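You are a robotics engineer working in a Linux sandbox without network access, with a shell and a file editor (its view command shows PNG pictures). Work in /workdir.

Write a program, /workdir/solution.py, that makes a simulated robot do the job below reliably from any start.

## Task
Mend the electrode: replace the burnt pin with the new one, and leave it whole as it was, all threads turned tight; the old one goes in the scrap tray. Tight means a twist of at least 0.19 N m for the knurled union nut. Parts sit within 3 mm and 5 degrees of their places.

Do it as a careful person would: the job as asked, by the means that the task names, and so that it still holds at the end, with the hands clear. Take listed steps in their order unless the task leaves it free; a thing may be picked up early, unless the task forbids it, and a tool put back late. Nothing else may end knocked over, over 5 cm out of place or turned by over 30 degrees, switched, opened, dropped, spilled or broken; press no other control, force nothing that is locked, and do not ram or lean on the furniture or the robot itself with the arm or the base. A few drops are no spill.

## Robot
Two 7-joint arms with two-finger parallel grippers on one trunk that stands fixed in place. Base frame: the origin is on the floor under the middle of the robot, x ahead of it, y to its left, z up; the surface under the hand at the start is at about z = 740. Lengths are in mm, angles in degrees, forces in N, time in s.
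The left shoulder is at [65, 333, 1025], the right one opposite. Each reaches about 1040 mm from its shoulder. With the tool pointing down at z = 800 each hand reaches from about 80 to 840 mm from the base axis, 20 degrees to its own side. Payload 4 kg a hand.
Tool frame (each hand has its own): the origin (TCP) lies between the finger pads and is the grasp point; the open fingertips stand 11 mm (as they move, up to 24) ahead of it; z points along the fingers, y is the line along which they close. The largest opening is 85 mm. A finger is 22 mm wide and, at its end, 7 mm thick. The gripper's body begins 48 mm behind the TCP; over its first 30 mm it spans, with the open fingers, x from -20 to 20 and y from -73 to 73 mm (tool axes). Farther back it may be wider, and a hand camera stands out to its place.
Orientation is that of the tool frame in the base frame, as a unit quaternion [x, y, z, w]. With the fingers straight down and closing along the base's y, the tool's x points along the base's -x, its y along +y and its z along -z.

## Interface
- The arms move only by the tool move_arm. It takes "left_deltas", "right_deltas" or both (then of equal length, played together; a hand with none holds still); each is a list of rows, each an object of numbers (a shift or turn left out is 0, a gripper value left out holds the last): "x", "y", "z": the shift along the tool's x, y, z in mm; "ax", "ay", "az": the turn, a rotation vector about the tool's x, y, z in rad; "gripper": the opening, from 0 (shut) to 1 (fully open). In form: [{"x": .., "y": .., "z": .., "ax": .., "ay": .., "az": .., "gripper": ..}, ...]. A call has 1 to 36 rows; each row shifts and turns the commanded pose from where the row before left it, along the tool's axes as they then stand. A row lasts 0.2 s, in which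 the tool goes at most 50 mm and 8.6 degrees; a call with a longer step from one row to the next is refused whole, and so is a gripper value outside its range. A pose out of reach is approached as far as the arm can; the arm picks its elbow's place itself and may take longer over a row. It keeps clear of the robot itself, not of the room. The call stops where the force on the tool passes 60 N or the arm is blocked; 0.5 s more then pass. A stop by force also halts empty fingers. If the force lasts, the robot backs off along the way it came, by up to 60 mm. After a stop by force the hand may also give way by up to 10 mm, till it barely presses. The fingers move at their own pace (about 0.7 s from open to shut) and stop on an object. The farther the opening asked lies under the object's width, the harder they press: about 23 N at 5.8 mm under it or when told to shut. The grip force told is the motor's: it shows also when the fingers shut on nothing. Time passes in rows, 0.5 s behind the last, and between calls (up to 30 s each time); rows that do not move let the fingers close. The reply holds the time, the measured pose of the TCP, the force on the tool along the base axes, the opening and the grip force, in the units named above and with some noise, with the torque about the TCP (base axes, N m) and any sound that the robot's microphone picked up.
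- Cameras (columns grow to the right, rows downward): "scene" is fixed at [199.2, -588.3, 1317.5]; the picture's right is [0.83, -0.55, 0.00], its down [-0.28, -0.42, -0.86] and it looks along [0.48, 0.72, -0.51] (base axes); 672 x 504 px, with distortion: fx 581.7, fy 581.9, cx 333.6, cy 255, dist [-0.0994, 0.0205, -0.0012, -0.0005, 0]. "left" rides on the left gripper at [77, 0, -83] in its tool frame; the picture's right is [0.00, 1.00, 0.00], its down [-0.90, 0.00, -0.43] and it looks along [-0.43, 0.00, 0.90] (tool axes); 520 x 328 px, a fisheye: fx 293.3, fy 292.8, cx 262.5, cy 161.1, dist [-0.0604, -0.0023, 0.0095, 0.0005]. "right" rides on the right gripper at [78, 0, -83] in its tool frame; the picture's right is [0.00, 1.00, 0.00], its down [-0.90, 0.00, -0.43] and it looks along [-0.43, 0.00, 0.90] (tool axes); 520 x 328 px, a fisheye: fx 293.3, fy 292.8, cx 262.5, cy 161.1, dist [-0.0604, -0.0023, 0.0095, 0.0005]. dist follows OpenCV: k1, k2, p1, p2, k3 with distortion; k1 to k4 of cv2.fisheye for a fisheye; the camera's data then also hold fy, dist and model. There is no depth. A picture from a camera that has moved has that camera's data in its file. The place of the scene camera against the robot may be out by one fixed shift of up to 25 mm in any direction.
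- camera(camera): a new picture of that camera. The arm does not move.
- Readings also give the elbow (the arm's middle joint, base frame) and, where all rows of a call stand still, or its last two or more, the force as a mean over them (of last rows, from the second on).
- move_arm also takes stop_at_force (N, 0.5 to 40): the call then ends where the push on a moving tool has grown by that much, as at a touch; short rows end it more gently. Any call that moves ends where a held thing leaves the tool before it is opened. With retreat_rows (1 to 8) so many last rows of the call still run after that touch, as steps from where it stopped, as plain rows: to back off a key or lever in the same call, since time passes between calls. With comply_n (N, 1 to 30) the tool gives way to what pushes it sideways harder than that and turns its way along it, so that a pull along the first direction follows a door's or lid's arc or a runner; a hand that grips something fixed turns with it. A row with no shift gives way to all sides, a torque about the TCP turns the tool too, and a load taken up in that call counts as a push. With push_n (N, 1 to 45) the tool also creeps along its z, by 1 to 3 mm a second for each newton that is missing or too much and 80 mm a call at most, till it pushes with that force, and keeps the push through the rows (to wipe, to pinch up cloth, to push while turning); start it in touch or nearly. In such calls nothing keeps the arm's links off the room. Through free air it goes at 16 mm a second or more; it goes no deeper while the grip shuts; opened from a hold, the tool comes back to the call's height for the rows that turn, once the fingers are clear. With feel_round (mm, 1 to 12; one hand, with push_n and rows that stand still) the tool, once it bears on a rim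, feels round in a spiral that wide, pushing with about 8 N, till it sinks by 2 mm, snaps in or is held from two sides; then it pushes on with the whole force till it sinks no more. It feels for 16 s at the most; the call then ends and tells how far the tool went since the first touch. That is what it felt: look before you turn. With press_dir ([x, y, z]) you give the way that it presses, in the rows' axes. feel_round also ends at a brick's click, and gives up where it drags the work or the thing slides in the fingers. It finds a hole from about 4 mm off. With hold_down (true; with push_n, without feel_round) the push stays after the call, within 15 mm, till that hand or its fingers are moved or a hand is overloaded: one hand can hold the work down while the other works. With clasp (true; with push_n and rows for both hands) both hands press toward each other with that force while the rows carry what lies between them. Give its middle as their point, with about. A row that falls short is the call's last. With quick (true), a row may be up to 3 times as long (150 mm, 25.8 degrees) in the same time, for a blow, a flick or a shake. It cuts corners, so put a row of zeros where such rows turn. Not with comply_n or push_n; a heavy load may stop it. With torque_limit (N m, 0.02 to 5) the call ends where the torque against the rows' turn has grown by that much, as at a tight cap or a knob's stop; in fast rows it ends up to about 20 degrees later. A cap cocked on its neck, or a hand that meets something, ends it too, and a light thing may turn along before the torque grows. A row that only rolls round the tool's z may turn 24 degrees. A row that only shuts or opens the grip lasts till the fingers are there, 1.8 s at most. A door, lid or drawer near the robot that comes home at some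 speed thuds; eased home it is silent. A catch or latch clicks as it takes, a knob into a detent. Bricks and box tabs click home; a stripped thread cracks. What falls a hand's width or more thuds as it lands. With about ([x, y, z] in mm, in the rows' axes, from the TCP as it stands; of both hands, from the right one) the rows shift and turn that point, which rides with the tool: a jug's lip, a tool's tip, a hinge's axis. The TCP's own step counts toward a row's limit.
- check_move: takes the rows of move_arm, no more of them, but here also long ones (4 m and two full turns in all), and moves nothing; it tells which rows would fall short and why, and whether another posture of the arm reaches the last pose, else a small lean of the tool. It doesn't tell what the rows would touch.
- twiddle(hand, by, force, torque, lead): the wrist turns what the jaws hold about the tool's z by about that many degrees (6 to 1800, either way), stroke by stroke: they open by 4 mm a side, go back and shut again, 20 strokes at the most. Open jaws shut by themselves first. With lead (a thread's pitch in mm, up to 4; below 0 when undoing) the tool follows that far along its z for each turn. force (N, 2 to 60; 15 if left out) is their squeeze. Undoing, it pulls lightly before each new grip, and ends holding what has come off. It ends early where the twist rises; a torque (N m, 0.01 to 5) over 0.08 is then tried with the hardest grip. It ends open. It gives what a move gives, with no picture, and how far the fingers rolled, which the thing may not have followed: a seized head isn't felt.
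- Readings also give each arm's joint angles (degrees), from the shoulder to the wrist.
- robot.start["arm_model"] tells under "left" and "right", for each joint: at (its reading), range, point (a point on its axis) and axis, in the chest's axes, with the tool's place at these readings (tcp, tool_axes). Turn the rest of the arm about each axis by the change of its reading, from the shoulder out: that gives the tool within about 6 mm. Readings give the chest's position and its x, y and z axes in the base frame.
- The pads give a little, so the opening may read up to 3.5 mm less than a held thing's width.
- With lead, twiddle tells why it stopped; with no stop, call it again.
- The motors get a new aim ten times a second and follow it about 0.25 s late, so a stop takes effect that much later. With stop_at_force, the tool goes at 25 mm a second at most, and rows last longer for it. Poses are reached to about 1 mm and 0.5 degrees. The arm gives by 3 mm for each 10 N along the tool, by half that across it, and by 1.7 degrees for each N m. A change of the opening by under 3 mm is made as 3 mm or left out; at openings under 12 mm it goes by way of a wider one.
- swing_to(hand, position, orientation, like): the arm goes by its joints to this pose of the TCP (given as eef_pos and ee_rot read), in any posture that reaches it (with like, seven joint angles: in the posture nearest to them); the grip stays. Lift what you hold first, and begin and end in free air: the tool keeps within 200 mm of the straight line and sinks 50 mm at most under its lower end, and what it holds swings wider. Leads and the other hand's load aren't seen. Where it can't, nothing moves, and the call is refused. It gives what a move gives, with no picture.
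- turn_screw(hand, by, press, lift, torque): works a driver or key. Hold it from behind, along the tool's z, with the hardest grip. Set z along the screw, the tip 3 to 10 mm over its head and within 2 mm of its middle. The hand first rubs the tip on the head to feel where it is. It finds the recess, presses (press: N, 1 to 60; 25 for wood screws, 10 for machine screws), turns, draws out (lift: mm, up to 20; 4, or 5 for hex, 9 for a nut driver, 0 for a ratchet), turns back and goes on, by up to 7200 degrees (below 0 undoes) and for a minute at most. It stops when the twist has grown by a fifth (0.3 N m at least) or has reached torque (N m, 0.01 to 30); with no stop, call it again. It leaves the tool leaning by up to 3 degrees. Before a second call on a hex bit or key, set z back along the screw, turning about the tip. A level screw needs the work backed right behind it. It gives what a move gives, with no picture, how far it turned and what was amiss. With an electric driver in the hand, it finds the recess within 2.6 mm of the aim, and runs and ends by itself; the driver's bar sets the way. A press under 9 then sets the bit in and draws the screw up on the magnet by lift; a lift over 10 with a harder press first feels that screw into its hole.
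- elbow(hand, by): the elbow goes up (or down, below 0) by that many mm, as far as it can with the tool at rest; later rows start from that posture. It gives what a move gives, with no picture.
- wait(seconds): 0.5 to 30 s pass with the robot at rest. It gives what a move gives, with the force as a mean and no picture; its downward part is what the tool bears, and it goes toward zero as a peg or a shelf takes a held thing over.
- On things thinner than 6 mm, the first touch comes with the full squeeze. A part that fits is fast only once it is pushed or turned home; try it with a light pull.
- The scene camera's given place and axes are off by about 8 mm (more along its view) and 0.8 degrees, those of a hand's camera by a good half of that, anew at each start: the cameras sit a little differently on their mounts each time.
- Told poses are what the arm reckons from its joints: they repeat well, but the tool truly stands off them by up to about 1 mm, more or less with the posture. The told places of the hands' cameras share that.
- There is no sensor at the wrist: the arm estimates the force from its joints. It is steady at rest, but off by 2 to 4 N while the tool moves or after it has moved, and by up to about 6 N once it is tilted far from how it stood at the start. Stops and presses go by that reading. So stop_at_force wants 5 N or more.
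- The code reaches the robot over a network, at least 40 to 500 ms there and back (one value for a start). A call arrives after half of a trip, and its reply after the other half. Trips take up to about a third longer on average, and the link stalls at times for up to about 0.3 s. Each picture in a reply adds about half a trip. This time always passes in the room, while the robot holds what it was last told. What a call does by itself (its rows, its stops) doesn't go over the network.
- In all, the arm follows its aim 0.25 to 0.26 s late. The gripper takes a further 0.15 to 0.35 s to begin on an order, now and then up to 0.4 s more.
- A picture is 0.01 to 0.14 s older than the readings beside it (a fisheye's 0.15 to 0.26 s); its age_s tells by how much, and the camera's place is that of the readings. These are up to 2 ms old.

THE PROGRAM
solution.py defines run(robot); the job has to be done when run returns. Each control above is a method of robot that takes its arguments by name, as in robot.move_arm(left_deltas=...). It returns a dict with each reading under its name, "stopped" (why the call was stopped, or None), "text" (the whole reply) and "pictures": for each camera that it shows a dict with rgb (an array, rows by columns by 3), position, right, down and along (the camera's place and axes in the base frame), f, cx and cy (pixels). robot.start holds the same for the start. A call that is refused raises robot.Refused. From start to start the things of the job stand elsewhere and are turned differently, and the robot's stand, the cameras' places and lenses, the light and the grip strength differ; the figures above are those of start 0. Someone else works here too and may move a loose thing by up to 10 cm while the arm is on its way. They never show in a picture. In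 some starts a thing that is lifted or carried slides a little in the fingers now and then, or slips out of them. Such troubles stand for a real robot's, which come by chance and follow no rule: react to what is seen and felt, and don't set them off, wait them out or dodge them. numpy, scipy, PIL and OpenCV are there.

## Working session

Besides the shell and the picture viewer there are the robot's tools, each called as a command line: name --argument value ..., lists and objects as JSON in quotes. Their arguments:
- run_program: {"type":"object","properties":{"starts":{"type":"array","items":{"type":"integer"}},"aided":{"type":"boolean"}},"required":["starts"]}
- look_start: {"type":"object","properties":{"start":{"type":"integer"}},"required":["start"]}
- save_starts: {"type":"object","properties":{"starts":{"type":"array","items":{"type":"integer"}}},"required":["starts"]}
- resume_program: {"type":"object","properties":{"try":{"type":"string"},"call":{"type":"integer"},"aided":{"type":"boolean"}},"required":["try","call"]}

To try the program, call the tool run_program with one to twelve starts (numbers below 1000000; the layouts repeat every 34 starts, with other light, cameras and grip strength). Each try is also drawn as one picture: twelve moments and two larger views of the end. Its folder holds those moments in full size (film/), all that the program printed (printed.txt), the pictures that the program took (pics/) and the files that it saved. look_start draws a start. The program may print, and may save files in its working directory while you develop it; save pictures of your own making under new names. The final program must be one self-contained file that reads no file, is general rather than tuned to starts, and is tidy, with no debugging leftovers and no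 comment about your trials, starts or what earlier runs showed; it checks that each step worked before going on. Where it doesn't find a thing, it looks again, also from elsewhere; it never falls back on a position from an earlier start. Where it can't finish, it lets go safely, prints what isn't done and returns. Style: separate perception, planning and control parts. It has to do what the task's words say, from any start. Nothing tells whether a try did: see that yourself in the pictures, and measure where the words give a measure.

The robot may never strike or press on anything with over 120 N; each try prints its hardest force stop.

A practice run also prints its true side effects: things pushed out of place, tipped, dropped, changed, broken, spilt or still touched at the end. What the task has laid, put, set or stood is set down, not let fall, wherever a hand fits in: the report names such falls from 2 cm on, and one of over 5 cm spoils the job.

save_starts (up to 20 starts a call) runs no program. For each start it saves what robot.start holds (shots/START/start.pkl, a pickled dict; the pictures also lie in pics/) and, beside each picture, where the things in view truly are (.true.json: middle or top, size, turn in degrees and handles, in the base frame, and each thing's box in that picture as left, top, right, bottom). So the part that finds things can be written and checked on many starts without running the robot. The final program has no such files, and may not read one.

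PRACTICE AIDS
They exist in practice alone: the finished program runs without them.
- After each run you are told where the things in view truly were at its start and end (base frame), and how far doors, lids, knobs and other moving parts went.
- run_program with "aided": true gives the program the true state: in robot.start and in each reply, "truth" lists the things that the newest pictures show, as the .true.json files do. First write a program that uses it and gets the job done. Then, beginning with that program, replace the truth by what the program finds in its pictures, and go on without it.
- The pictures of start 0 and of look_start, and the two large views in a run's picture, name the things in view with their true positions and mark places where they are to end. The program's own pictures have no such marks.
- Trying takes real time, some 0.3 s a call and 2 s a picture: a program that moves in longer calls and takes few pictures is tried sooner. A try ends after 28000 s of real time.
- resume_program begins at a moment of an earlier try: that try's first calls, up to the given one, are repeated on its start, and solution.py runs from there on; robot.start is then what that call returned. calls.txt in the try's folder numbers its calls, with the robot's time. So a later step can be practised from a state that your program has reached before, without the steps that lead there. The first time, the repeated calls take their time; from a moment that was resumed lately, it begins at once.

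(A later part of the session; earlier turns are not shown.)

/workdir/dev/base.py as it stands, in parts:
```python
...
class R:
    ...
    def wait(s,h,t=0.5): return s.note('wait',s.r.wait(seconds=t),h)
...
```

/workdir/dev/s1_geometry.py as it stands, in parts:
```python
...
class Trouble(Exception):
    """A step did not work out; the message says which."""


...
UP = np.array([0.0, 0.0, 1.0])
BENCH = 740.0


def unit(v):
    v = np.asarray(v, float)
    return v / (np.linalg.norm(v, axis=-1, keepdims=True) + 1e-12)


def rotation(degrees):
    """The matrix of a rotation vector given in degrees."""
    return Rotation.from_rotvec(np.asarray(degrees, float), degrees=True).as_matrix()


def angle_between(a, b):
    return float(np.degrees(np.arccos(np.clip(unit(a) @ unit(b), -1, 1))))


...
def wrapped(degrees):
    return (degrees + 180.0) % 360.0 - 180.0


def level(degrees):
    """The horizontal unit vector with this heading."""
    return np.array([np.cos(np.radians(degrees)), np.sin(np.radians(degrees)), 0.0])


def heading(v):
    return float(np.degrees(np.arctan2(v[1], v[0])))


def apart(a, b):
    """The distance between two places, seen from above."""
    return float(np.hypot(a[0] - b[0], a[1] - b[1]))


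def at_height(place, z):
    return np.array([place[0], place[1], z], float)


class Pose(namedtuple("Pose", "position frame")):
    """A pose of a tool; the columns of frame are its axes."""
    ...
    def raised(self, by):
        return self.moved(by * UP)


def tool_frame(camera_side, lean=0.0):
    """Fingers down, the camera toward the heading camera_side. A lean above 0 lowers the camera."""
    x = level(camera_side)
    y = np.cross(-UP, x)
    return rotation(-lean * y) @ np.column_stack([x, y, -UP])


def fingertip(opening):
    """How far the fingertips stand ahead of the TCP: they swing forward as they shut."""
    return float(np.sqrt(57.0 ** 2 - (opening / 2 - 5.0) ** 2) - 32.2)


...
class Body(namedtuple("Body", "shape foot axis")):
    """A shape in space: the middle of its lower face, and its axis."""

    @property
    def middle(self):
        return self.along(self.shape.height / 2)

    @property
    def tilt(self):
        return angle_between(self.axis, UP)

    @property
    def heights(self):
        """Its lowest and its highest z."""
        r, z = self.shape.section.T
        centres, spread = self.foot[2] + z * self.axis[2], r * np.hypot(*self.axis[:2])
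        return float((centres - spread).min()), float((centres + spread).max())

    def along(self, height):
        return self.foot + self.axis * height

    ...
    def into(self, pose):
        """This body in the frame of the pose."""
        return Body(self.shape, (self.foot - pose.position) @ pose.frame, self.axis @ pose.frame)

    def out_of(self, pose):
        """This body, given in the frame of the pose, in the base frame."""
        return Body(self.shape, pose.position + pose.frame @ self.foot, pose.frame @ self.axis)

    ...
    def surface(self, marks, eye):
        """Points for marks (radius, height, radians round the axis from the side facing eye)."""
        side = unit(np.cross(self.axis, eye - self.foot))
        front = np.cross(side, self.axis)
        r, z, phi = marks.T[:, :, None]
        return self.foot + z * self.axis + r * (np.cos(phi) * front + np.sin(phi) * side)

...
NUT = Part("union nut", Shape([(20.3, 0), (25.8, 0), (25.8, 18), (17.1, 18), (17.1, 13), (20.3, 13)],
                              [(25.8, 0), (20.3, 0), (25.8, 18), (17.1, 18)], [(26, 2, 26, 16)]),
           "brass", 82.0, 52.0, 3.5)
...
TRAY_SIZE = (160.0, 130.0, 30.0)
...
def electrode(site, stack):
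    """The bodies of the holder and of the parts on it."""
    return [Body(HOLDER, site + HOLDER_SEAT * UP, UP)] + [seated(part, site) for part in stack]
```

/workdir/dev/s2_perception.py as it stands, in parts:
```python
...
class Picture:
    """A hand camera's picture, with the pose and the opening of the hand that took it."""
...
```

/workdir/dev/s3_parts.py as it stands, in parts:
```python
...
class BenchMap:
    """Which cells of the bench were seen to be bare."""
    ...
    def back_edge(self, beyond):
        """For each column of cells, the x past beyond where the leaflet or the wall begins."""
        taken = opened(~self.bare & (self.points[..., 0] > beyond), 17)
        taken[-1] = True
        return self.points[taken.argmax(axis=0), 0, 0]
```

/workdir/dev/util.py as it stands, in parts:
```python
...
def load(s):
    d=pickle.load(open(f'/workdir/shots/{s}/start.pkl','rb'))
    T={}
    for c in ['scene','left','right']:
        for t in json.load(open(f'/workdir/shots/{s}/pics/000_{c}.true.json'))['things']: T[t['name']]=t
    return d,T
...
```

```bash
cd /workdir; cat dev/util.py; cat dev/base.py; cat dev/t3.py
```

```text
import pickle, json, numpy as np, cv2
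def load(s):
    d=pickle.load(open(f'/workdir/shots/{s}/start.pkl','rb'))
    T={}
    for c in ['scene','left','right']:
        for t in json.load(open(f'/workdir/shots/{s}/pics/000_{c}.true.json'))['things']: T[t['name']]=t
    return d,T
def montage(ims,cols,path=None):
    h=max(i.shape[0] for i in ims); w=max(i.shape[1] for i in ims)
    rows=(len(ims)+cols-1)//cols
    M=np.zeros((rows*h,cols*w,3),np.uint8)
    for k,i in enumerate(ims):
        r,c=divmod(k,cols); M[r*h:r*h+i.shape[0],c*w:c*w+i.shape[1]]=i
    if path: cv2.imwrite(path,M[:,:,::-1])
    return M
def label(im,t):
    im=np.ascontiguousarray(im).copy()
    cv2.putText(im,str(t),(4,18),cv2.FONT_HERSHEY_SIMPLEX,0.6,(255,255,0),2); return im
import glob,os
def rd(p): return cv2.imread(p)[:,:,::-1]
def runpics(run,names,cols,out,scale=1,crop=None):
    ims=[]
    for n in names:
        f=glob.glob(f'/workdir/runs/{run}*/pics/{n}*.png')[0]
        im=rd(f)
        if crop: im=im[crop[1]:crop[3],crop[0]:crop[2]]
        if scale!=1: im=cv2.resize(im,None,fx=scale,fy=scale,interpolation=cv2.INTER_CUBIC if scale>1 else cv2.INTER_AREA)
        ims.append(label(im,os.path.basename(f)[:-4]))
    montage(ims,cols,out)
import numpy as np, pickle
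from scipy.spatial.transform import Rotation as Rot
DOWN=np.array([[-1.,0,0],[0,1,0],[0,0,-1]])
def ori(yaw=0,tilt=0):
    return Rot.from_euler('z',yaw,degrees=True).as_matrix()@Rot.from_euler('y',-tilt,degrees=True).as_matrix()@DOWN
class R:
    def __init__(s,robot):
        s.r=robot; s.last=robot.start; s.log=[]; s.verbose=True
        if 'left_eef_pos' not in s.last: s.last=robot.wait(seconds=0.5)
        s.cmd={h:s.pose(h) for h in('left','right')}
    def note(s,name,rep,h=None):
        s.last=rep if 'left_eef_pos' in rep else s.last
        s.log.append((name,rep))
        if s.verbose:
            p,M=s.pose(h); pc,Mc=s.cmd[h]
            ex=[l for l in rep['text'].split('\n') if not l.startswith(('left_','right_','chest','time','left joints','right joints'))]
            print(f">> {len(s.log)} t={rep['time']} {name} p={p} dp={np.round(p-pc,1)} dr={np.round(np.degrees(Rot.from_matrix(M@Mc.T).as_rotvec()),1)} F={rep.get(h+'_mean force',rep[h+'_ft_force'])} T={rep[h+'_wrist_torque']} w={rep[h+'_grip_width']} gf={rep[h+'_grip_force']} j7={rep[h+'_joint angles'][6]}",*ex)
        return rep
    def pose(s,h):
        return np.array(s.last[h+'_eef_pos']),Rot.from_quat(s.last[h+'_ee_rot']).as_matrix()
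    def sync(s,h): s.cmd[h]=s.pose(h)
    def rows(s,h,p,M=None,step=40,grip=None):
        p0,M0=s.cmd[h]
        if M is None: M=M0
        rv=Rot.from_matrix(M0.T@M).as_rotvec(); d=np.array(p,float)-p0
        n=max(1,int(np.ceil(np.linalg.norm(d)/step)),int(np.ceil(np.linalg.norm(rv)/0.14)))
        out=[];Mi=M0
        for i in range(n):
            t=Mi.T@d/n
            row=dict(x=t[0],y=t[1],z=t[2],ax=rv[0]/n,ay=rv[1]/n,az=rv[2]/n)
            if grip is not None: row['gripper']=grip/85
            out.append({k:float(v) for k,v in row.items()}); Mi=Mi@Rot.from_rotvec(rv/n).as_matrix()
        s.cmd[h]=(np.array(p,float),M)
        return out
    def go(s,h,p,M=None,step=40,grip=None,still=0,**k):
        return s.note(f'go',s.r.move_arm(**{h+'_deltas':s.rows(h,p,M,step,grip)+[{'x':0.}]*still},**k),h)
    def dz(s,h,dz,**k):
        return s.go(h,s.cmd[h][0]+[0,0,dz],**k)
    def roll(s,h,deg,lead=0,step=20,**k):
        n=int(np.ceil(abs(deg)/step)); rows=[dict(az=float(np.radians(deg/n)),z=float(lead*deg/360/n)) for i in range(n)]
        p,M=s.cmd[h]; s.cmd[h]=(p+M[:,2]*lead*deg/360,M@Rot.from_euler('z',deg,degrees=True).as_matrix())
        return s.note(f'roll {deg}',s.r.move_arm(**{h+'_deltas':rows},**k),h)
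    def grip(s,h,w):
        return s.note(f'grip {w}',s.r.move_arm(**{h+'_deltas':[{'gripper':w/85}]}),h)
    def wait(s,h,t=0.5): return s.note('wait',s.r.wait(seconds=t),h)
    def cam(s,c,*names):
        rep=s.r.camera(camera=c); s.log.append(('cam',rep))
        print('>> cam',len(s.log),c,[(t['name'],t['centre'],t['size'],t['yaw'],t['tilt']) for t in rep.get('truth',[]) if any(n in t['name'] for n in names)]); return rep
    def save(s):
        pickle.dump(s.log,open('log.pkl','wb'))
exec(open('s1_geometry.py').read()+open('s2_perception.py').read())
from util import *
import time
ims=[]
for s in range(34):
    d,T=load(s); P=[Picture(d['pictures'][h],NO_MOUNT_ERROR,Pose(np.array(d[h+'_eef_pos']),Rotation.from_quat(d[h+'_ee_rot']).as_matrix()),85) for h in('left','right')]
    t=time.time(); out=[]
    for p in P:
        e=find_electrode([p],[OLD_PIN,HEAD,NUT]); out.append(None if e is None else np.round(e[:2]-T['copper head']['centre'][:2]).tolist())
    tr=find_tray(P[1])
    print(s,out,None if tr is None else (np.round(tr.middle[:2]-T['tray']['top'][:2]).tolist(),round(wrapped(2*(tr.heading-T['tray']['yaw']))/2)),round(time.time()-t,1),d['left_joint angles'][5:],d['right_joint angles'][5:])
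    if s in(2,8,12,18,26,33):
        p=P[0]; im=p.data['rgb'].copy(); im[p.bare_bench(),1]=200; im[p.coloured('white')]=(255,0,255); im[p.coloured('brass')]=(255,255,0); im[p.coloured('copper')]=(0,255,255)
        g=np.stack(np.meshgrid(np.arange(520),np.arange(328)),-1); im[~p.shows(p.camera.on_plane(g,740)),0]=120
        ims.append(label(im,s))
montage(ims,3,'../pics/a.png')
```

View /workdir/start0/pics/000_scene.png

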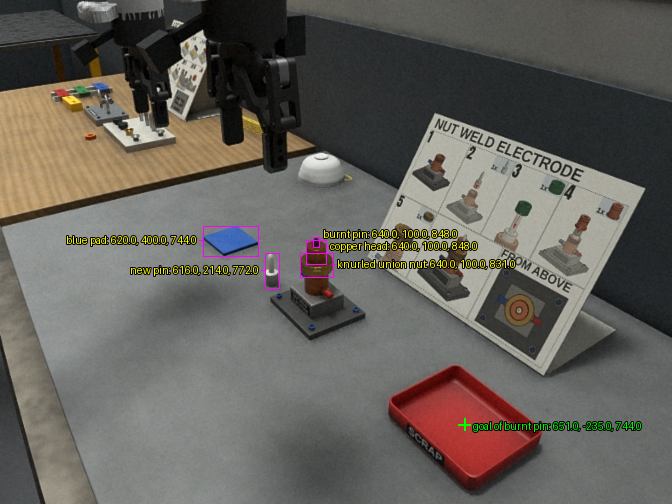

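```bash
cd /workdir; cat shots/8/pics/000_left.true.json | head -80; cat dev/e6.py; ls runs/008_start0; cat runs/008_start0/printed.txt | tail -30 | cut -c1-260
```

```text
{"time_s": 0.0, "things": [{"name": "new pin", "centre": [485.0, 218.0, 752.0], "size": [24.0, 24.0, 64.0], "yaw": 111.0, "tilt": 90, "foot_top_z": [738.0, 766.0], "box": [238, 122, 262, 161]}, {"name": "copper head", "centre": [640.0, 100.0, 848.0], "size": [39.0, 39.0, 36.0], "yaw": -90.0, "tilt": 0, "foot_top_z": [830.0, 866.0], "box": [163, 239, 188, 266]}, {"name": "knurled union nut", "centre": [640.0, 100.0, 831.0], "size": [52.0, 52.0, 18.0], "yaw": -90.0, "tilt": 0, "foot_top_z": [822.0, 840.0], "box": [163, 229, 195, 259]}, {"name": "burnt pin", "centre": [640.0, 100.0, 848.0], "size": [24.0, 24.0, 64.0], "yaw": -90.0, "tilt": 0, "foot_top_z": [816.0, 880.0], "box": [168, 255, 178, 266]}, {"name": "tray", "top": [602.0, -187.0, 744.0], "size": [154.0, 124.0], "yaw": -114.0}, {"name": "scrap tray", "centre": [602.0, -187.0, 755.0], "size": [160.0, 130.0, 30.0], "yaw": -114.0, "tilt": 0, "foot_top_z": [740.0, 770.0], "box": [36, 155, 100, 234]}, {"name": "blue pad", "centre": [555.0, 284.0, 744.0], "size": [90.0, 80.0, 8.0], "yaw": -69.0, "tilt": 0, "foot_top_z": [740.0, 748.0], "box": [254, 147, 319, 202]}]}def run(robot):
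    r=R(robot); h='left'; r.verbose=False
    E=np.array([640.2,100.4,0.])
    def T(*n):
        rep=robot.camera(camera=h); return [(t['centre'],t['yaw'],t['tilt']) for t in rep['truth'] if any(k in t['name'] for k in n)]
    def say(t,pic=False):
        ex=[l for l in r.last['text'].split('\n') if not l.startswith(('left_','right_','chest','time','left joints','right joints'))]
        M=r.pose(h)[1]
        print(t,np.round(r.pose(h)[0]-E,1).tolist(),'yaw',round(np.degrees(np.arctan2(-M[1,0],-M[0,0])),1),r.last.get('left_mean force',r.last['left_ft_force']),r.last['left_wrist_torque'][2],r.last['left_grip_width'],[e[:130] for e in ex],T('nut') if pic else '')
    def tz(n=6):
        v=[r.wait(h)['left_wrist_torque'][2] for i in range(n)]; print('  tz',np.round(np.mean(v),3),np.round(np.std(v),3))
    tz(12)
    r.dz(h,-1)
    for k in range(8):
        r.roll(h,270,lead=1.5,step=10,torque_limit=0.25); say(f'stroke {k}',True)
        if r.last['stopped']: break
        r.grip(h,66); r.roll(h,-270,step=24); r.grip(h,0)
    tz()
    for k in range(10):
        r.roll(h,3,step=1); say('more',k%2); tz(4)
    r.grip(h,66); tz(); say('open',True)
    r.save()
calls.txt
film
film.png
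log.pkl
pics
printed.txt
solution.py
  tz 0.121 0.02
stroke 0 [-1.0, 0.1, 850.5] yaw 127.2 [-3.8, -0.7, 2.0] 0.1 52.0 ['left hand out of reach, approached as far as the arm can: row 24 (row 24: joint 7 at its end (1 is at the shoulder); short by 0.0 '] [([640.0, 100.0, 836.0], -144.0, 0)]
stroke 1 [-0.7, -0.2, 849.5] yaw 127.5 [-4.6, -1.2, 1.2] 0.1 52.0 [] [([640.0, 100.0, 835.0], -54.0, 0)]
stroke 2 [-1.2, 0.3, 849.5] yaw 127.5 [-1.9, -1.5, 1.6] 0.09 52.0 [] [([640.0, 100.0, 834.0], 36.0, 0)]
stroke 3 [-1.0, 0.1, 849.3] yaw 127.4 [-2.4, -1.0, 1.8] 0.19 52.0 [] [([640.0, 100.0, 833.0], 126.0, 0)]
stroke 4 [-1.1, 0.0, 849.1] yaw 127.3 [-3.0, 0.5, 1.9] 0.24 52.0 [] [([640.0, 100.0, 832.0], -145.0, 0)]
stroke 5 [-0.7, -0.6, 850.1] yaw -82.1 [0.5, -0.1, 1.1] -0.08 51.6 ['stopped in row 14 (left hand): the torque grew by the amount asked; the commanded pose is now the measured one'] [([640.0, 100.0, 831.0], 91.0, 0)]
  tz -0.017 0.005
more [-0.7, -0.7, 850.1] yaw -84.2 [2.0, 1.2, 0.7] 0.47 51.6 [] 
  tz 0.442 0.024
more [-0.5, -1.8, 850.2] yaw -87.2 [1.6, -0.2, 0.6] 0.49 51.6 [] [([640.0, 100.0, 831.0], 88.0, 0)]
  tz 0.44 0.021
more [-0.5, -1.1, 850.3] yaw -90.0 [0.2, -0.1, 0.9] 0.51 52.0 [] 
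  tz 0.488 0.004
more [-0.7, -1.7, 850.2] yaw -93.1 [0.3, -0.3, 0.8] 0.52 52.0 [] [([640.0, 100.0, 831.0], 88.0, 0)]
  tz 0.475 0.017
more [-0.8, -1.3, 850.3] yaw -96.5 [0.6, -0.3, 1.9] 0.36 51.6 [] 
  tz 0.36 0.016
more [-0.9, -1.6, 850.3] yaw -99.5 [0.3, -0.5, 1.0] 0.18 51.6 [] [([640.0, 100.0, 831.0], 88.0, 0)]
  tz 0.16 0.019
more [-0.9, -1.6, 850.4] yaw -102.8 [0.2, -0.8, 1.1] 0.19 51.1 [] 
  tz 0.178 0.004
more [-1.0, -1.5, 850.5] yaw -105.7 [0.1, -0.7, 1.3] 0.1 50.4 [] [([640.0, 100.0, 831.0], 88.0, 0)]
  tz 0.078 0.011
more [-0.9, -1.2, 850.6] yaw -107.8 [0.0, -1.3, 0.8] 0.69 50.4 [] 
  tz 0.602 0.047
more [-1.0, -1.4, 850.5] yaw -110.9 [-0.2, -1.0, 1.3] 0.71 50.9 [] [([640.0, 100.0, 831.0], 88.0, 0)]
  tz 0.588 0.013
  tz 0.153 0.005
open [-1.0, -1.4, 850.5] yaw -112.0 [0.42, -0.75, 0.78] 0.15 65.5 [] [([640.0, 100.0, 831.0], 88.0, 0)]
```

```bash
cd /workdir/dev; cat > t4.py <<'E'
from util import *
for s in range(34):
    d,T=load(s); e=np.array(T['copper head']['centre'][:2]); t=np.array(T['tray']['top'][:2]); p=np.array(T['new pin']['centre'][:2]) if 'new pin' in T else np.zeros(2)
    D=lambda x:[int(np.linalg.norm(x-[65,y])) for y in(333,-333)]
    print(s,e,D(e),'tray',t,D(t),'pin',p,D(p),int(np.linalg.norm(p-e)),[k for k in T if k not in('copper head','tray','new pin','scrap tray','burnt pin','knurled union nut','blue pad')])
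print(d['arm_model']['left']); print(d.keys())
E
python3 t4.py; grep -h -m3 -A12 "check_move" ../runs/00*/printed.txt | cut -c1-300 | head -20
```

```text
0 [640. 100.] [620, 719] tray [ 651. -235.] [816, 594] pin [616. 214.] [563, 776] 116 []
1 [640.   0.] [664, 664] tray [ 521. -290.] [772, 458] pin [556. 134.] [529, 677] 158 []
2 [690.  50.] [686, 733] tray [ 612. -216.] [774, 559] pin [536. 236.] [480, 738] 241 []
3 [690.  50.] [686, 733] tray [ 726. -288.] [906, 662] pin [550. 465.] [502, 933] 437 []
4 [ 640. -100.] [719, 620] tray [ 585. -300.] [819, 521] pin [642. 310.] [577, 863] 410 []
5 [640. 100.] [620, 719] tray [ 566. -229.] [752, 511] pin [701. 321.] [636, 912] 229 []
6 [640.   0.] [664, 664] tray [ 610. -227.] [781, 555] pin [545. 176.] [505, 699] 200 []
7 [640.  50.] [640, 690] tray [ 585. -264.] [791, 524] pin [652. 212.] [599, 800] 162 []
8 [640. 100.] [620, 719] tray [ 602. -187.] [747, 556] pin [485. 218.] [435, 692] 194 []
9 [640.  50.] [640, 690] tray [ 578. -176.] [722, 536] pin [735. 181.] [687, 844] 161 []
10 [640. 100.] [620, 719] tray [ 544. -112.] [653, 527] pin [523. 155.] [491, 669] 129 []
11 [690.  50.] [686, 733] tray [ 771. -257.] [920, 710] pin [563. 252.] [504, 768] 238 []
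12 [690. -50.] [733, 686] tray [ 628. -394.] [919, 566] pin [610. 168.] [569, 740] 232 []
13 [690.  50.] [686, 733] tray [ 634. -191.] [773, 586] pin [636. 199.] [586, 780] 158 []
14 [ 640. -100.] [719, 620] tray [ 495. -322.] [783, 430] pin [533. 311.] [468, 796] 424 []
15 [ 640. -100.] [719, 620] tray [ 623. -429.] [944, 566] pin [503. 161.] [470, 660] 294 []
16 [690. 150.] [651, 789] tray [ 688. -161.] [795, 646] pin [585.  65.] [584, 654] 135 []
17 [690. 100.] [667, 760] tray [ 576. -176.] [721, 534] pin [786. 484.] [736, 1089] 395 []
18 [640. 100.] [620, 719] tray [ 521. -250.] [740, 463] pin [739. 288.] [675, 916] 212 []
19 [640.  50.] [640, 690] tray [ 498. -165.] [659, 464] pin [467. 105.] [462, 594] 181 []
20 [690.  50.] [686, 733] tray [ 627. -203.] [776, 576] pin [741. 176.] [693, 846] 135 []
21 [640. 100.] [620, 719] tray [ 750. -246.] [896, 690] pin [657. 271.] [595, 845] 171 []
22 [ 640. -100.] [719, 620] tray [ 523. -288.] [771, 460] pin [545.   7.] [580, 588] 143 []
23 [640. -50.] [690, 640] tray [ 584. -387.] [887, 521] pin [514. 185.] [472, 685] 266 []
24 [640.   0.] [664, 664] tray [ 616. -182.] [754, 571] pin [666. 112.] [640, 747] 114 []
25 [640.   0.] [664, 664] tray [ 689. -268.] [866, 627] pin [653. 138.] [619, 753] 138 []
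26 [640. 100.] [620, 719] tray [ 642. -189.] [778, 594] pin [816. 253.] [755, 952] 233 []
27 [640.   0.] [664, 664] tray [ 550. -220.] [735, 497] pin [604. 208.] [553, 763] 211 []
28 [690.  50.] [686, 733] tray [ 609. -213.] [770, 557] pin [698. 199.] [647, 826] 149 []
29 [640. 100.] [620, 719] tray [ 555. -144.] [683, 525] pin [705.   3.] [720, 722] 116 []
30 [640.   0.] [664, 664] tray [ 649. -232.] [812, 592] pin [693. 166.] [649, 802] 174 []
31 [690.  50.] [686, 733] tray [ 556. -191.] [718, 511] pin [589. 351.] [524, 861] 317 []
32 [640.  50.] [640, 690] tray [ 595. -214.] [761, 543] pin [479. 275.] [418, 735] 276 []
33 [ 640. -100.] [719, 620] tray [ 658. -409.] [949, 597] pin [706.  22.] [712, 732] 138 []
{'at': [36.67, 9.24, -0.45, 75.3, 0.08, 95.45, 142.84], 'range': [[-175.0, 175.0], [-126.0, 126.0], [-175.0, 175.0], [2.0, 145.0], [-175.0, 175.0], [-117.0, 117.0], [-175.0, 175.0]], 'point': [[60.0, 330.0, -128.4], [63.2, 334.3, 0.0], [94.1, 319.2, 207.6], [117.4, 294.0, 415.3], [279.0, 163.7, 435.1], [363.0, 99.9, 445.2], [362.9, 99.8, 277.7]], 'axis': [[0.0, 0.0, -1.0], [0.5973, 0.802, 0.0], [0.1288, -0.0959, 0.987], [0.6034, 0.7974, -0.0013], [0.7939, -0.6006, 0.095], [0.6033, 0.7975, 0.0001], [0.0001, 0.0, -1.0]], 'slides': [False, False, False, False, False, False, False], 'tcp': [362.9, 99.8, 135.7], 'tool_axes': [[-1.0, -0.0009, -0.0001], [-0.0009, 1.0, 0.0], [0.0001, 0.0, -1.0]]}
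dict_keys(['stopped', 'text', 'time', 'left_eef_pos', 'left_ee_rot', 'left_ft_force', 'left_wrist_torque', 'left_grip_width', 'left_grip_force', 'left_joint angles', 'left_elbow', 'right_eef_pos', 'right_ee_rot', 'right_ft_force', 'right_wrist_torque', 'right_grip_width', 'right_grip_force', 'right_joint angles', 'right_elbow', 'chest position', 'chest axes', 'pictures', 'arm_model'])
```

```bash
cd /workdir/dev; python3 - <<'E'
s=open('s1_geometry.py').read()
s=s.replace('''BENCH = 740.0
''','''BENCH = 740.0
FINGER_WIDTH = 22.0
''')
s=s.replace('''    """A step did not work out; the message says which."""
''','''    """The job cannot go on; the message says why."""


class Mishap(Exception):
    """A step did not work out, and can be tried again after a fresh look."""
''')
s=s.replace('''    @property
    def heights(self):''','''    @property
    def upright(self):
        return self.tilt < 40

    @property
    def inverted(self):
        return self.tilt > 140

    @property
    def heights(self):''')
open('s1_geometry.py','w').write(s)
E
cat > s4_planning.py <<'E'
# =============================================================================
# Planning
# =============================================================================

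WRIST = 310.0
UPPER_ARM, FOREARM = 421.0, 314.0
ARM_SPAN = (290.0, 726.0)
WRIST_ROLL = 160.0
TRAVEL_MARGIN = 10.0
HOVER_GAP = 14.0
BACKDROP_SLOPE, BACKDROP_HEIGHT = 2.2, 275.0
LEANS = (0, -12, -24, -36)
FLIP_LEANS = (-55, -45)

# What the planner knows of an arm: roll is its last joint, roll_sense that joint's change per degree of yaw.
ArmState = namedtuple("ArmState", "side shoulder pose roll roll_sense")
# A way to do a step: go to hover, from where the hand works down to low.
Option = namedtuple("Option", "cost hover low")
# Where a part is to rest (under its middle), its tilt there, and the height to clear on the way in.
Target = namedtuple("Target", "place tilt above")
# One carry: the hand that does it, the grips it may use, and the places where it may end, the best first.
Carry = namedtuple("Carry", "side grips targets")


class World:
    """What is known of the bench: the electrode, the parts on it and the loose ones."""

    def __init__(self):
        self.map = BenchMap()
        self.site = None
        self.back_edge = None
        self.tray = None
        self.stack = {}
        self.loose = {}

    def forget(self, part):
        self.stack.pop(part, None)
        self.loose.pop(part, None)

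    def fixed_bodies(self, without=None):
        """The holder and the parts on it."""
        return electrode(self.site, []) + [body for part, body in self.stack.items() if part is not without]

    def bodies(self, without=None):
        return self.fixed_bodies(without) + [body for part, body in self.loose.items() if part is not without]

    def top(self):
        """The height of the electrode's highest point."""
        return max(body.heights[1] for body in self.fixed_bodies())

    def on_bench(self, place):
        """Whether a place is on the open bench, before the leaflet and the wall."""
        columns = abs(self.map.points[0, :, 1] - place[1]) < 8
        return bool(columns.any() and 300 < place[0] < self.back_edge[columns].max() + 25)

    def in_tray(self, place):
        offset = place - self.tray.middle
        return bool(abs(offset @ level(self.tray.heading)) < TRAY_SIZE[0] / 2
                    and abs(offset @ level(self.tray.heading + 90)) < TRAY_SIZE[1] / 2)

    def posts(self, bodies):
        """The bodies and the furnishings as upright posts: x, y, radius and top."""
        posts = [(*self.site[:2], 44, BENCH + 66), (*self.site[:2], 62, BENCH + 12)]
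        for body in bodies:
            corners = body.shape.section
            for radius, height in np.vstack([corners, (corners + np.roll(corners, 1, axis=0)) / 2]):
                centre = body.along(height)
                posts.append((*centre[:2], radius, centre[2] + radius * np.hypot(*body.axis[:2])))
        if self.tray is not None:
            length, width = (TRAY_SIZE[k] / 2 * level(self.tray.heading + 90 * k) for k in (0, 1))
            posts += [(*(self.tray.middle + a * length + b * width)[:2], 5, BENCH + TRAY_SIZE[2])
                      for s in np.linspace(-1, 1, 21) for t in (-1, 1) for a, b in ((s, t), (t, s))]
        for y, front in zip(self.map.points[0, ::3, 1], self.back_edge[::3]):
            posts += [(front + depth, y, 9, BENCH + min(25 + BACKDROP_SLOPE * depth, BACKDROP_HEIGHT))
                      for depth in range(5, 200, 15) if np.hypot(front + depth, y) < 1150]
        return np.array(posts, float)

    def travel_posts(self):
        return np.empty((0, 4)) if self.site is None else self.posts(self.bodies())

    def work_posts(self, part):
        """What the hand has to keep off while it grips the part or sets it down."""
        if self.site is None:
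            return np.empty((0, 4))
        return self.posts([body for other, body in self.loose.items() if other is not part])

    def room_at(self, places, without=None):
        """How far these places are from anything that stands on the bench."""
        cells = np.round((places[:, :2] - self.map.points[0, 0, :2]) / self.map.CELL).astype(int)
        room = self.map.room()[cells[:, 0], cells[:, 1]]
        for part, body in self.loose.items():
            if part is not without:
                room = np.minimum(room, np.linalg.norm(places[:, :2] - body.middle[:2], axis=1) - body.shape.radius)
        if self.tray is not None:
            room = np.minimum(room, np.linalg.norm(places - self.tray.middle, axis=1) - 100)
        return room

    def parking_spots(self, arm, part):
        """Bare places on the bench that the arm reaches straight from above, the best first."""
        places = self.map.points[::4, ::4].reshape(-1, 3)
        room = self.room_at(places, part)
        from_site = np.linalg.norm(places[:, :2] - self.site[:2], axis=1)
        from_shoulder = np.linalg.norm(places[:, :2] - arm.shoulder[:2], axis=1)
        cost = from_site - 1.5 * np.minimum(room, 95) + 2 * np.maximum(places[:, 0] - self.site[0] + 30, 0)
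        usable = (room > 50) & (from_site > 130) & (from_site < 330) & (from_shoulder > 420) & (from_shoulder < 680)
        return places[usable][np.argsort(cost[usable])]


def hand_balls(opening):
    """Balls (x, y, z, radius in the tool frame) that fill the hand and its camera."""
    half, tip = opening / 2, fingertip(opening)
    balls = [(0, 0, -100, 45), (0, 0, -150, 48), (0, 0, -210, 48), (0, 0, -270, 48), (0, 0, -320, 52),
             (80, 0, -88, 29), (68, 0, -165, 42), (-48, 0, -108, 24)]
    for side in (-1, 1):
        balls += [(x, side * (half + 3.5), tip - 4, 4) for x in (-7, 0, 7)]
        balls += [(x, side * (half + 6), tip - back, 7) for x in (-5, 5) for back in (15, 27)]
        balls += [(0, side * (half + 14), tip - 45, 18), (0, side * (half / 2 + 32), -60, 22)]
    return np.array(balls, float)


def loaded_balls(opening, held):
    """The balls of the hand and small ones on the rims of what it holds, if anything."""
    if held is None:
        return hand_balls(opening)
    marks = np.array([(r, z, phi) for r, z in held.shape.rims for phi in np.arange(12) * np.pi / 6])
    points = held.surface(marks, np.array([300.0, 900.0, 0.0]))
    return np.vstack([hand_balls(opening), np.column_stack([points, np.ones(len(points))])])


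def clearance(poses, balls, posts):
    """The least gap between the balls, at any of the poses, and the posts."""
    least = np.inf
    for pose in poses:
        centres = pose.position + balls[:, :3] @ pose.frame.T
        near = posts[np.linalg.norm(posts[:, :2] - pose.position[:2], axis=1) < 330]
        sideways = np.linalg.norm(centres[:, None, :2] - near[:, :2], axis=-1) - near[:, 2]
        gaps = np.hypot(np.maximum(sideways, 0), np.maximum(centres[:, 2:] - near[:, 3], 0)) - balls[:, 3:]
        least = min(least, gaps.min(initial=np.inf))
    return float(least)


def headroom(poses, balls):
    """The least gap between the balls, at any of the poses, and the bench."""
    return min(float((pose.position[2] + balls[:, :3] @ pose.frame[2] - balls[:, 3]).min()) for pose in poses) - BENCH


def wrist_of(pose):
    return pose.position - WRIST * pose.frame[:, 2]


def in_reach(arm, pose):
    """Whether the wrist is within the arm's span, and bent neither too far nor through its straight position."""
    span = wrist_of(pose) - arm.shoulder
    distance = np.linalg.norm(span)
    if not ARM_SPAN[0] < distance < ARM_SPAN[1]:
        return False
    dip = np.degrees(np.arccos((distance ** 2 + FOREARM ** 2 - UPPER_ARM ** 2) / (2 * distance * FOREARM)))
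    forearm = rotation(dip * unit(np.cross(UP, span))) @ unit(span)
    return 22 < angle_between(forearm, pose.frame[:, 2]) < 112


def yaw_to(arm, goal):
    """The turn about the vertical to goal that keeps the last joint in its range, and where it leaves that joint."""
    yaw = heading(goal.frame[:, 1]) - heading(arm.pose.frame[:, 1])
    swing = wrapped(heading(wrist_of(goal) - arm.shoulder) - heading(wrist_of(arm.pose) - arm.shoulder))
    roll = wrapped(arm.roll + arm.roll_sense * (yaw - swing))
    return (roll - arm.roll) * arm.roll_sense + swing, roll


def steps_between(start, goal, yaw=None, step=35.0):
    """Poses, one for each row, on the straight way to goal, turning by yaw about the vertical."""
    if yaw is None:
        yaw = wrapped(heading(goal.frame[:, 1]) - heading(start.frame[:, 1]))
    rest = Rotation.from_matrix(rotation(-yaw * UP) @ goal.frame @ start.frame.T).as_rotvec(degrees=True)
    shift = goal.position - start.position
    count = int(max(np.linalg.norm(shift) / step, (abs(yaw) + np.linalg.norm(rest)) / 8.0)) + 1
    return [Pose(start.position + s * shift, rotation(s * yaw * UP) @ rotation(s * rest) @ start.frame)
            for s in np.arange(1, count + 1) / count]


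def route(arm, goal, balls, posts):
    """Poses that lead to goal clear of the posts and the bench, straight or over them, or None."""
    yaw, start = yaw_to(arm, goal)[0], arm.pose

    def room(poses):
        return min(clearance(poses, balls, posts), headroom(poses, balls))

    margin = min(TRAVEL_MARGIN, room([start, goal]) - 0.5)
    ways = [[(start, goal, yaw)]]
    for height in max(start.position[2], goal.position[2]) + np.arange(0, 200, 20):
        up, over = (pose.raised(height - pose.position[2]) for pose in (start, goal))
        ways.append([(start, up, 0.0), (up, over, yaw), (over, goal, 0.0)])
    for legs in ways:
        fine = [pose for leg in legs for pose in steps_between(*leg, step=12.0)]
        if all(in_reach(arm, pose) for pose in fine[2::2]) and room(fine) >= margin:
            return [pose for leg in legs for pose in steps_between(*leg)]
    return None


def workable(world, arm, options, opening, part=None):
    """Those options that the arm reaches with room for its hand, the best first."""
    rated, balls = [], hand_balls(opening)
    travel_posts, work_posts = world.travel_posts(), world.work_posts(part)
    for option in options:
        roll = abs(yaw_to(arm, option.hover)[1])
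        if roll < WRIST_ROLL and in_reach(arm, option.hover) and in_reach(arm, option.low):
            room = clearance(steps_between(option.hover, option.low, step=20.0), balls, work_posts)
            if min(room, clearance([option.hover], balls, travel_posts) - 3, headroom([option.low], balls)) > 1:
                turn = abs(yaw_to(arm, option.hover)[0])
                rated.append(option._replace(cost=option.cost + (roll / 90) ** 2 + turn / 180 + max(25 - room, 0) / 5))
    return sorted(rated, key=lambda option: option.cost)


def camera_sides(arm, place):
    """Headings for the camera's side of the hand, all round."""
    return heading(place - arm.shoulder) + np.arange(0, 360, 20)


def look_options(arm, place, distance, leans, unlike=()):
    """Poses with place this far ahead of the TCP; those cost least whose camera is far from the eyes in unlike."""
    options = []
    for lean in leans:
        for side in camera_sides(arm, place):
            frame = tool_frame(side, lean)
            pose = Pose(place - distance * frame[:, 2], frame)
            eye = pose.position + frame @ [77.0, 0.0, -83.0]
            novelty = min([angle_between(eye - place, other - place) for other in unlike] + [35.0])
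            options.append(Option(leans.index(lean) + (35 - novelty) / 4, pose, pose))
    return options


def grip_width(part, body):
    """How wide the part is where it is gripped: upside down, its widest rim is uppermost."""
    return 2 * part.shape.radius if body.inverted else part.width


def open_width(part, body):
    """How far the fingers open to go round the part."""
    return min(max(grip_width(part, body), 2 * part.shape.radius - 8) + 18, 85)


def grip_pose(part, body, frame):
    """The pose with this frame in which the pads hold the body and keep off what it rests on."""
    corner = FINGER_WIDTH / 2 * abs(frame[2, 0])
    if body.upright:
        tips = body.along(part.hold + corner)
    elif body.inverted:
        tips = body.along(min(12.0, part.shape.height - 3.5 - corner))
    else:
        tips = body.along(part.hold + FINGER_WIDTH / 2 * abs(frame[:, 0] @ body.axis))
        tips = at_height(tips, max(tips[2] - 8, body.heights[0] + 2.5 + corner))
    return Pose(tips - fingertip(grip_width(part, body)) * frame[:, 2], frame)


def grip_options(arm, part, body, lean, above):
    """Grips with this lean, each from a hover pose with the fingertips over the height above."""
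    if body.upright or body.inverted:
        sides = camera_sides(arm, body.foot)
    else:
        sides = [heading(-body.axis)] + ([] if lean in FLIP_LEANS else [heading(body.axis)])
    options = []
    for side in sides:
        low = grip_pose(part, body, tool_frame(side, lean))
        tips = low.position[2] + fingertip(0) * low.frame[2, 2] - FINGER_WIDTH / 2 * abs(low.frame[2, 0])
        options.append(Option(0.0, low.raised(max(above + HOVER_GAP - tips, 45)), low))
    return options


def pinched(body, pose):
    """The body in the tool frame once the pads have shut on it and so centred it."""
    local = body.into(pose)
    return Body(body.shape, local.foot * [1, 0, 1], unit(local.axis * [1, 0, 1]))


def lean_when_upright(held):
    """The lean of the tool at which the held body stands upright."""
    return float(np.degrees(np.arctan2(-held.axis[0], -held.axis[2])))


def rest_option(held, target, side):
    """Setting the held body down at the target, with the camera toward side."""
    leans = wrapped(lean_when_upright(held) + np.array([-target.tilt, target.tilt]))
    frame = tool_frame(side, min(leans, key=abs))
    body = held.out_of(Pose(np.zeros(3), frame))
    low = Pose(target.place - at_height(body.middle, body.heights[0]), frame)
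    return Option(0.0, low.raised(max(target.above + HOVER_GAP - target.place[2], 30)), low)


def rest_options(arm, held, target):
    """Ways to set the held body down; one that is laid down is best left pointing at the shoulder."""
    options = [rest_option(held, target, side) for side in camera_sides(arm, target.place)]
    if not target.tilt:
        return options
    inward = at_height(arm.shoulder - target.place, 0)
    return [o._replace(cost=angle_between(o.low.frame @ held.axis, inward) / 20) for o in options]


def find_carry(world, arms, part, body, leans, targets):
    """The most upright way in which one of the arms takes the body to one of the targets, or None."""
    opening = open_width(part, body)
    above = world.top() if part in world.stack else body.heights[1]
    for lean in leans:
        for arm in arms:
            grips = workable(world, arm, grip_options(arm, part, body, lean, above), opening, part)
            if grips:
                held = pinched(body, grips[0].low)
                good = [t for t in targets if workable(world, arm, rest_options(arm, held, t), opening, part)]
                if good:
                    return Carry(arm.side, grips, good)
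    return None


def plan_carry(world, arms, part, body, target):
    """The next carry of a part: to target if one hand can do that, else to a handier place on the bench.

    arms come in their order of preference; without a target the part is put aside."""
    if body.upright and target is not None:
        carry = find_carry(world, arms, part, body, LEANS[:1] if part is NUT else LEANS, [target])
        if carry:
            return carry
    if body.upright:
        ways = [(LEANS, 0)]
    elif body.inverted:
        ways = [(FLIP_LEANS, 90)]
    else:
        ways = [(FLIP_LEANS, 0), (LEANS[:3], 90)]
    spots = spread_out(world.parking_spots(arms[0], part), 45.0, 10)
    for leans, tilt in ways:
        carry = find_carry(world, arms, part, body, leans, [Target(spot, tilt, BENCH + 20) for spot in spots])
        if carry:
            return carry
    raise Trouble(f"no hand can take the {part.name} from where it is")


def spread_out(places, spacing, count):
    """The first places that are at least spacing apart."""
    kept = []
    for place in places:
        if len(kept) < count and all(apart(place, other) >= spacing for other in kept):
            kept.append(place)
    return kept


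E
cat > s5_control.py <<'E'
# =============================================================================
# Control
# =============================================================================

MAX_ROWS = 36
STILL = {"x": 0.0}
FULL_OPENING = 85.0


class Arm:
    """One arm with its hand and camera. aim is the commanded pose, from which rows count."""

    def __init__(self, robot, side):
        self.robot, self.side = robot, side
        self.mount = NO_MOUNT_ERROR
        self.part = self.held = None
        self.resting = False
        model, start = robot.start["arm_model"][side], robot.start
        self.shoulder = np.array(start["chest position"]) + np.array(model["point"][1]) @ np.array(start["chest axes"])
        self.roll_sense = -np.sign(np.array(model["axis"][6]) @ np.array(model["tool_axes"][2]))
        self._read(start)
        self.aim = self.pose

    def _read(self, reply):
        def reading(name):
            return reply[f"{self.side}_{name}"]

        self.pose = Pose(np.array(reading("eef_pos"), float), Rotation.from_quat(reading("ee_rot")).as_matrix())
        self.force = np.array(reply.get(f"{self.side}_mean force", reading("ft_force")), float)
        self.twist = float(np.array(reading("wrist_torque")) @ -self.pose.frame[:, 2])
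        self.opening = reading("grip_width")
        self.roll = reading("joint angles")[6]

    @property
    def state(self):
        return ArmState(self.side, self.shoulder, self.aim, self.roll, self.roll_sense)

    def _rows(self, poses):
        rows = []
        for before, after in zip([self.aim] + poses, poses):
            shift = (after.position - before.position) @ before.frame
            turn = Rotation.from_matrix(before.frame.T @ after.frame).as_rotvec()
            rows.append({key: round(float(value), 6)
                         for key, value in zip(("x", "y", "z", "ax", "ay", "az"), [*shift, *turn])})
        return rows

    def _move(self, rows, **options):
        """Plays the rows and tells why they were stopped, if they were."""
        reply = self.robot.move_arm(**{f"{self.side}_deltas": rows}, **options)
        self._read(reply)
        if reply["stopped"] or "push_n" in options:
            self.aim = self.pose
        if self.held is not None and self.opening < self.gripped - 5:
            self.part = self.held = None
            raise Mishap("a part slipped out of the fingers")
        return reply["stopped"]

    def can_follow(self, poses):
        stride = 1 + len(poses) // MAX_ROWS
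        rows = self._rows(poses[::-stride][::-1])
        return "every row is in reach" in self.robot.check_move(**{f"{self.side}_deltas": rows})

    def follow(self, poses, **options):
        """Goes through the poses, one for each row, and tells whether it came to their end."""
        for first in range(0, len(poses), MAX_ROWS - 1):
            chunk = poses[first:first + MAX_ROWS - 1]
            rows, self.aim = self._rows(chunk), chunk[-1]
            if self._move(rows + [STILL], **options):
                return False
        return True

    def travel(self, poses):
        """Goes through free air, and makes sure that it has arrived."""
        self.resting = False
        ran = self.follow(poses)
        miss = self.pose.position - self.aim.position
        turn = Rotation.from_matrix(self.pose.frame @ self.aim.frame.T).as_rotvec(degrees=True)
        if not ran or np.linalg.norm(miss) > 4 or np.linalg.norm(turn) > 3:
            self.aim = self.pose
            raise Mishap(f"the {self.side} arm did not get where it was sent")
        self.aim = Pose(self.aim.position + 0.4 * miss, rotation(0.4 * turn) @ self.aim.frame)

    def creep(self, goal, force=6.0):
        """Goes slowly to goal, and tells whether it got there without a touch."""
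        return self.follow(steps_between(self.aim, goal, step=3.0), stop_at_force=force)

    def feel_in(self):
        """Presses down lightly and feels round for the hole."""
        self._move([STILL] * 3, push_n=8.0, feel_round=4.0, press_dir=[float(c) for c in -UP @ self.aim.frame])

    def roll_by(self, degrees, step=20.0, pitch=0.0, **options):
        """Rolls the hand, following a thread of this pitch, and tells whether it went all the way."""
        count = int(np.ceil(abs(degrees) / step))
        poses = [Pose(self.aim.position + self.aim.frame[:, 2] * pitch * angle / 360,
                      self.aim.frame @ rotation([0, 0, angle])) for angle in np.arange(1, count + 1) * degrees / count]
        return self.follow(poses, **options)

    def open_to(self, opening):
        self.part = self.held = None
        if abs(opening - self.opening) > 3:
            self._move([{"gripper": opening / FULL_OPENING}])

    def shut(self, width):
        """Shuts the fingers and tells whether they hold something of this width."""
        self._move([{"gripper": 0.0}])
        return -4.0 < self.opening - width < 2.5

    def take(self, part, body):
        """Notes that the shut fingers hold the part, which was seen as this body."""
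        self.part, self.held, self.gripped = part, pinched(body, self.pose), self.opening

    def settle(self):
        """Reads the force and the twist with the arm at rest."""
        self._read(self.robot.wait(seconds=0.5))

    def look(self):
        return Picture(self.robot.camera(camera=self.side)["pictures"][self.side], self.mount, self.pose, self.opening)


E
python3 - <<'E'
import pickle,numpy as np
for s in (0,8):
    d=pickle.load(open(f'/workdir/shots/{s}/start.pkl','rb'))
    for h in('left','right'):
        m=d['arm_model'][h]; print(m['point'][1],m['axis'][6],m['tool_axes'],d['chest position'],d['chest axes'])
E
```

```text
[64.5, 332.9, 0.0] [-0.0004, 0.0006, -1.0] [[-1.0, 0.0015, 0.0004], [0.0015, 1.0, 0.0006], [-0.0004, 0.0006, -1.0]] [-0.0, 0.1, 1024.9] [[1.0, 0.0004, 0.0], [-0.0004, 1.0, 0.0], [0.0, 0.0, 1.0]]
[61.8, -335.1, 0.0] [-0.001, -0.0003, 1.0] [[-1.0, -0.0007, -0.001], [-0.0007, 1.0, 0.0003], [0.001, 0.0003, -1.0]] [-0.0, 0.1, 1024.9] [[1.0, 0.0004, 0.0], [-0.0004, 1.0, 0.0], [0.0, 0.0, 1.0]]
[64.1, 326.5, 0.0] [0.0037, -0.0017, -1.0] [[-1.0, -0.0005, -0.0037], [-0.0005, 1.0, -0.0017], [0.0037, -0.0017, -1.0]] [-0.0, 0.0, 1025.0] [[1.0, 0.0, 0.0], [0.0, 1.0, 0.0], [0.0, 0.0, 1.0]]
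[59.9, -335.4, 0.0] [-0.0004, -0.0005, 1.0] [[-1.0, 0.0001, -0.0004], [0.0001, 1.0, 0.0005], [0.0004, 0.0005, -1.0]] [-0.0, 0.0, 1025.0] [[1.0, 0.0, 0.0], [0.0, 1.0, 0.0], [0.0, 0.0, 1.0]]
```

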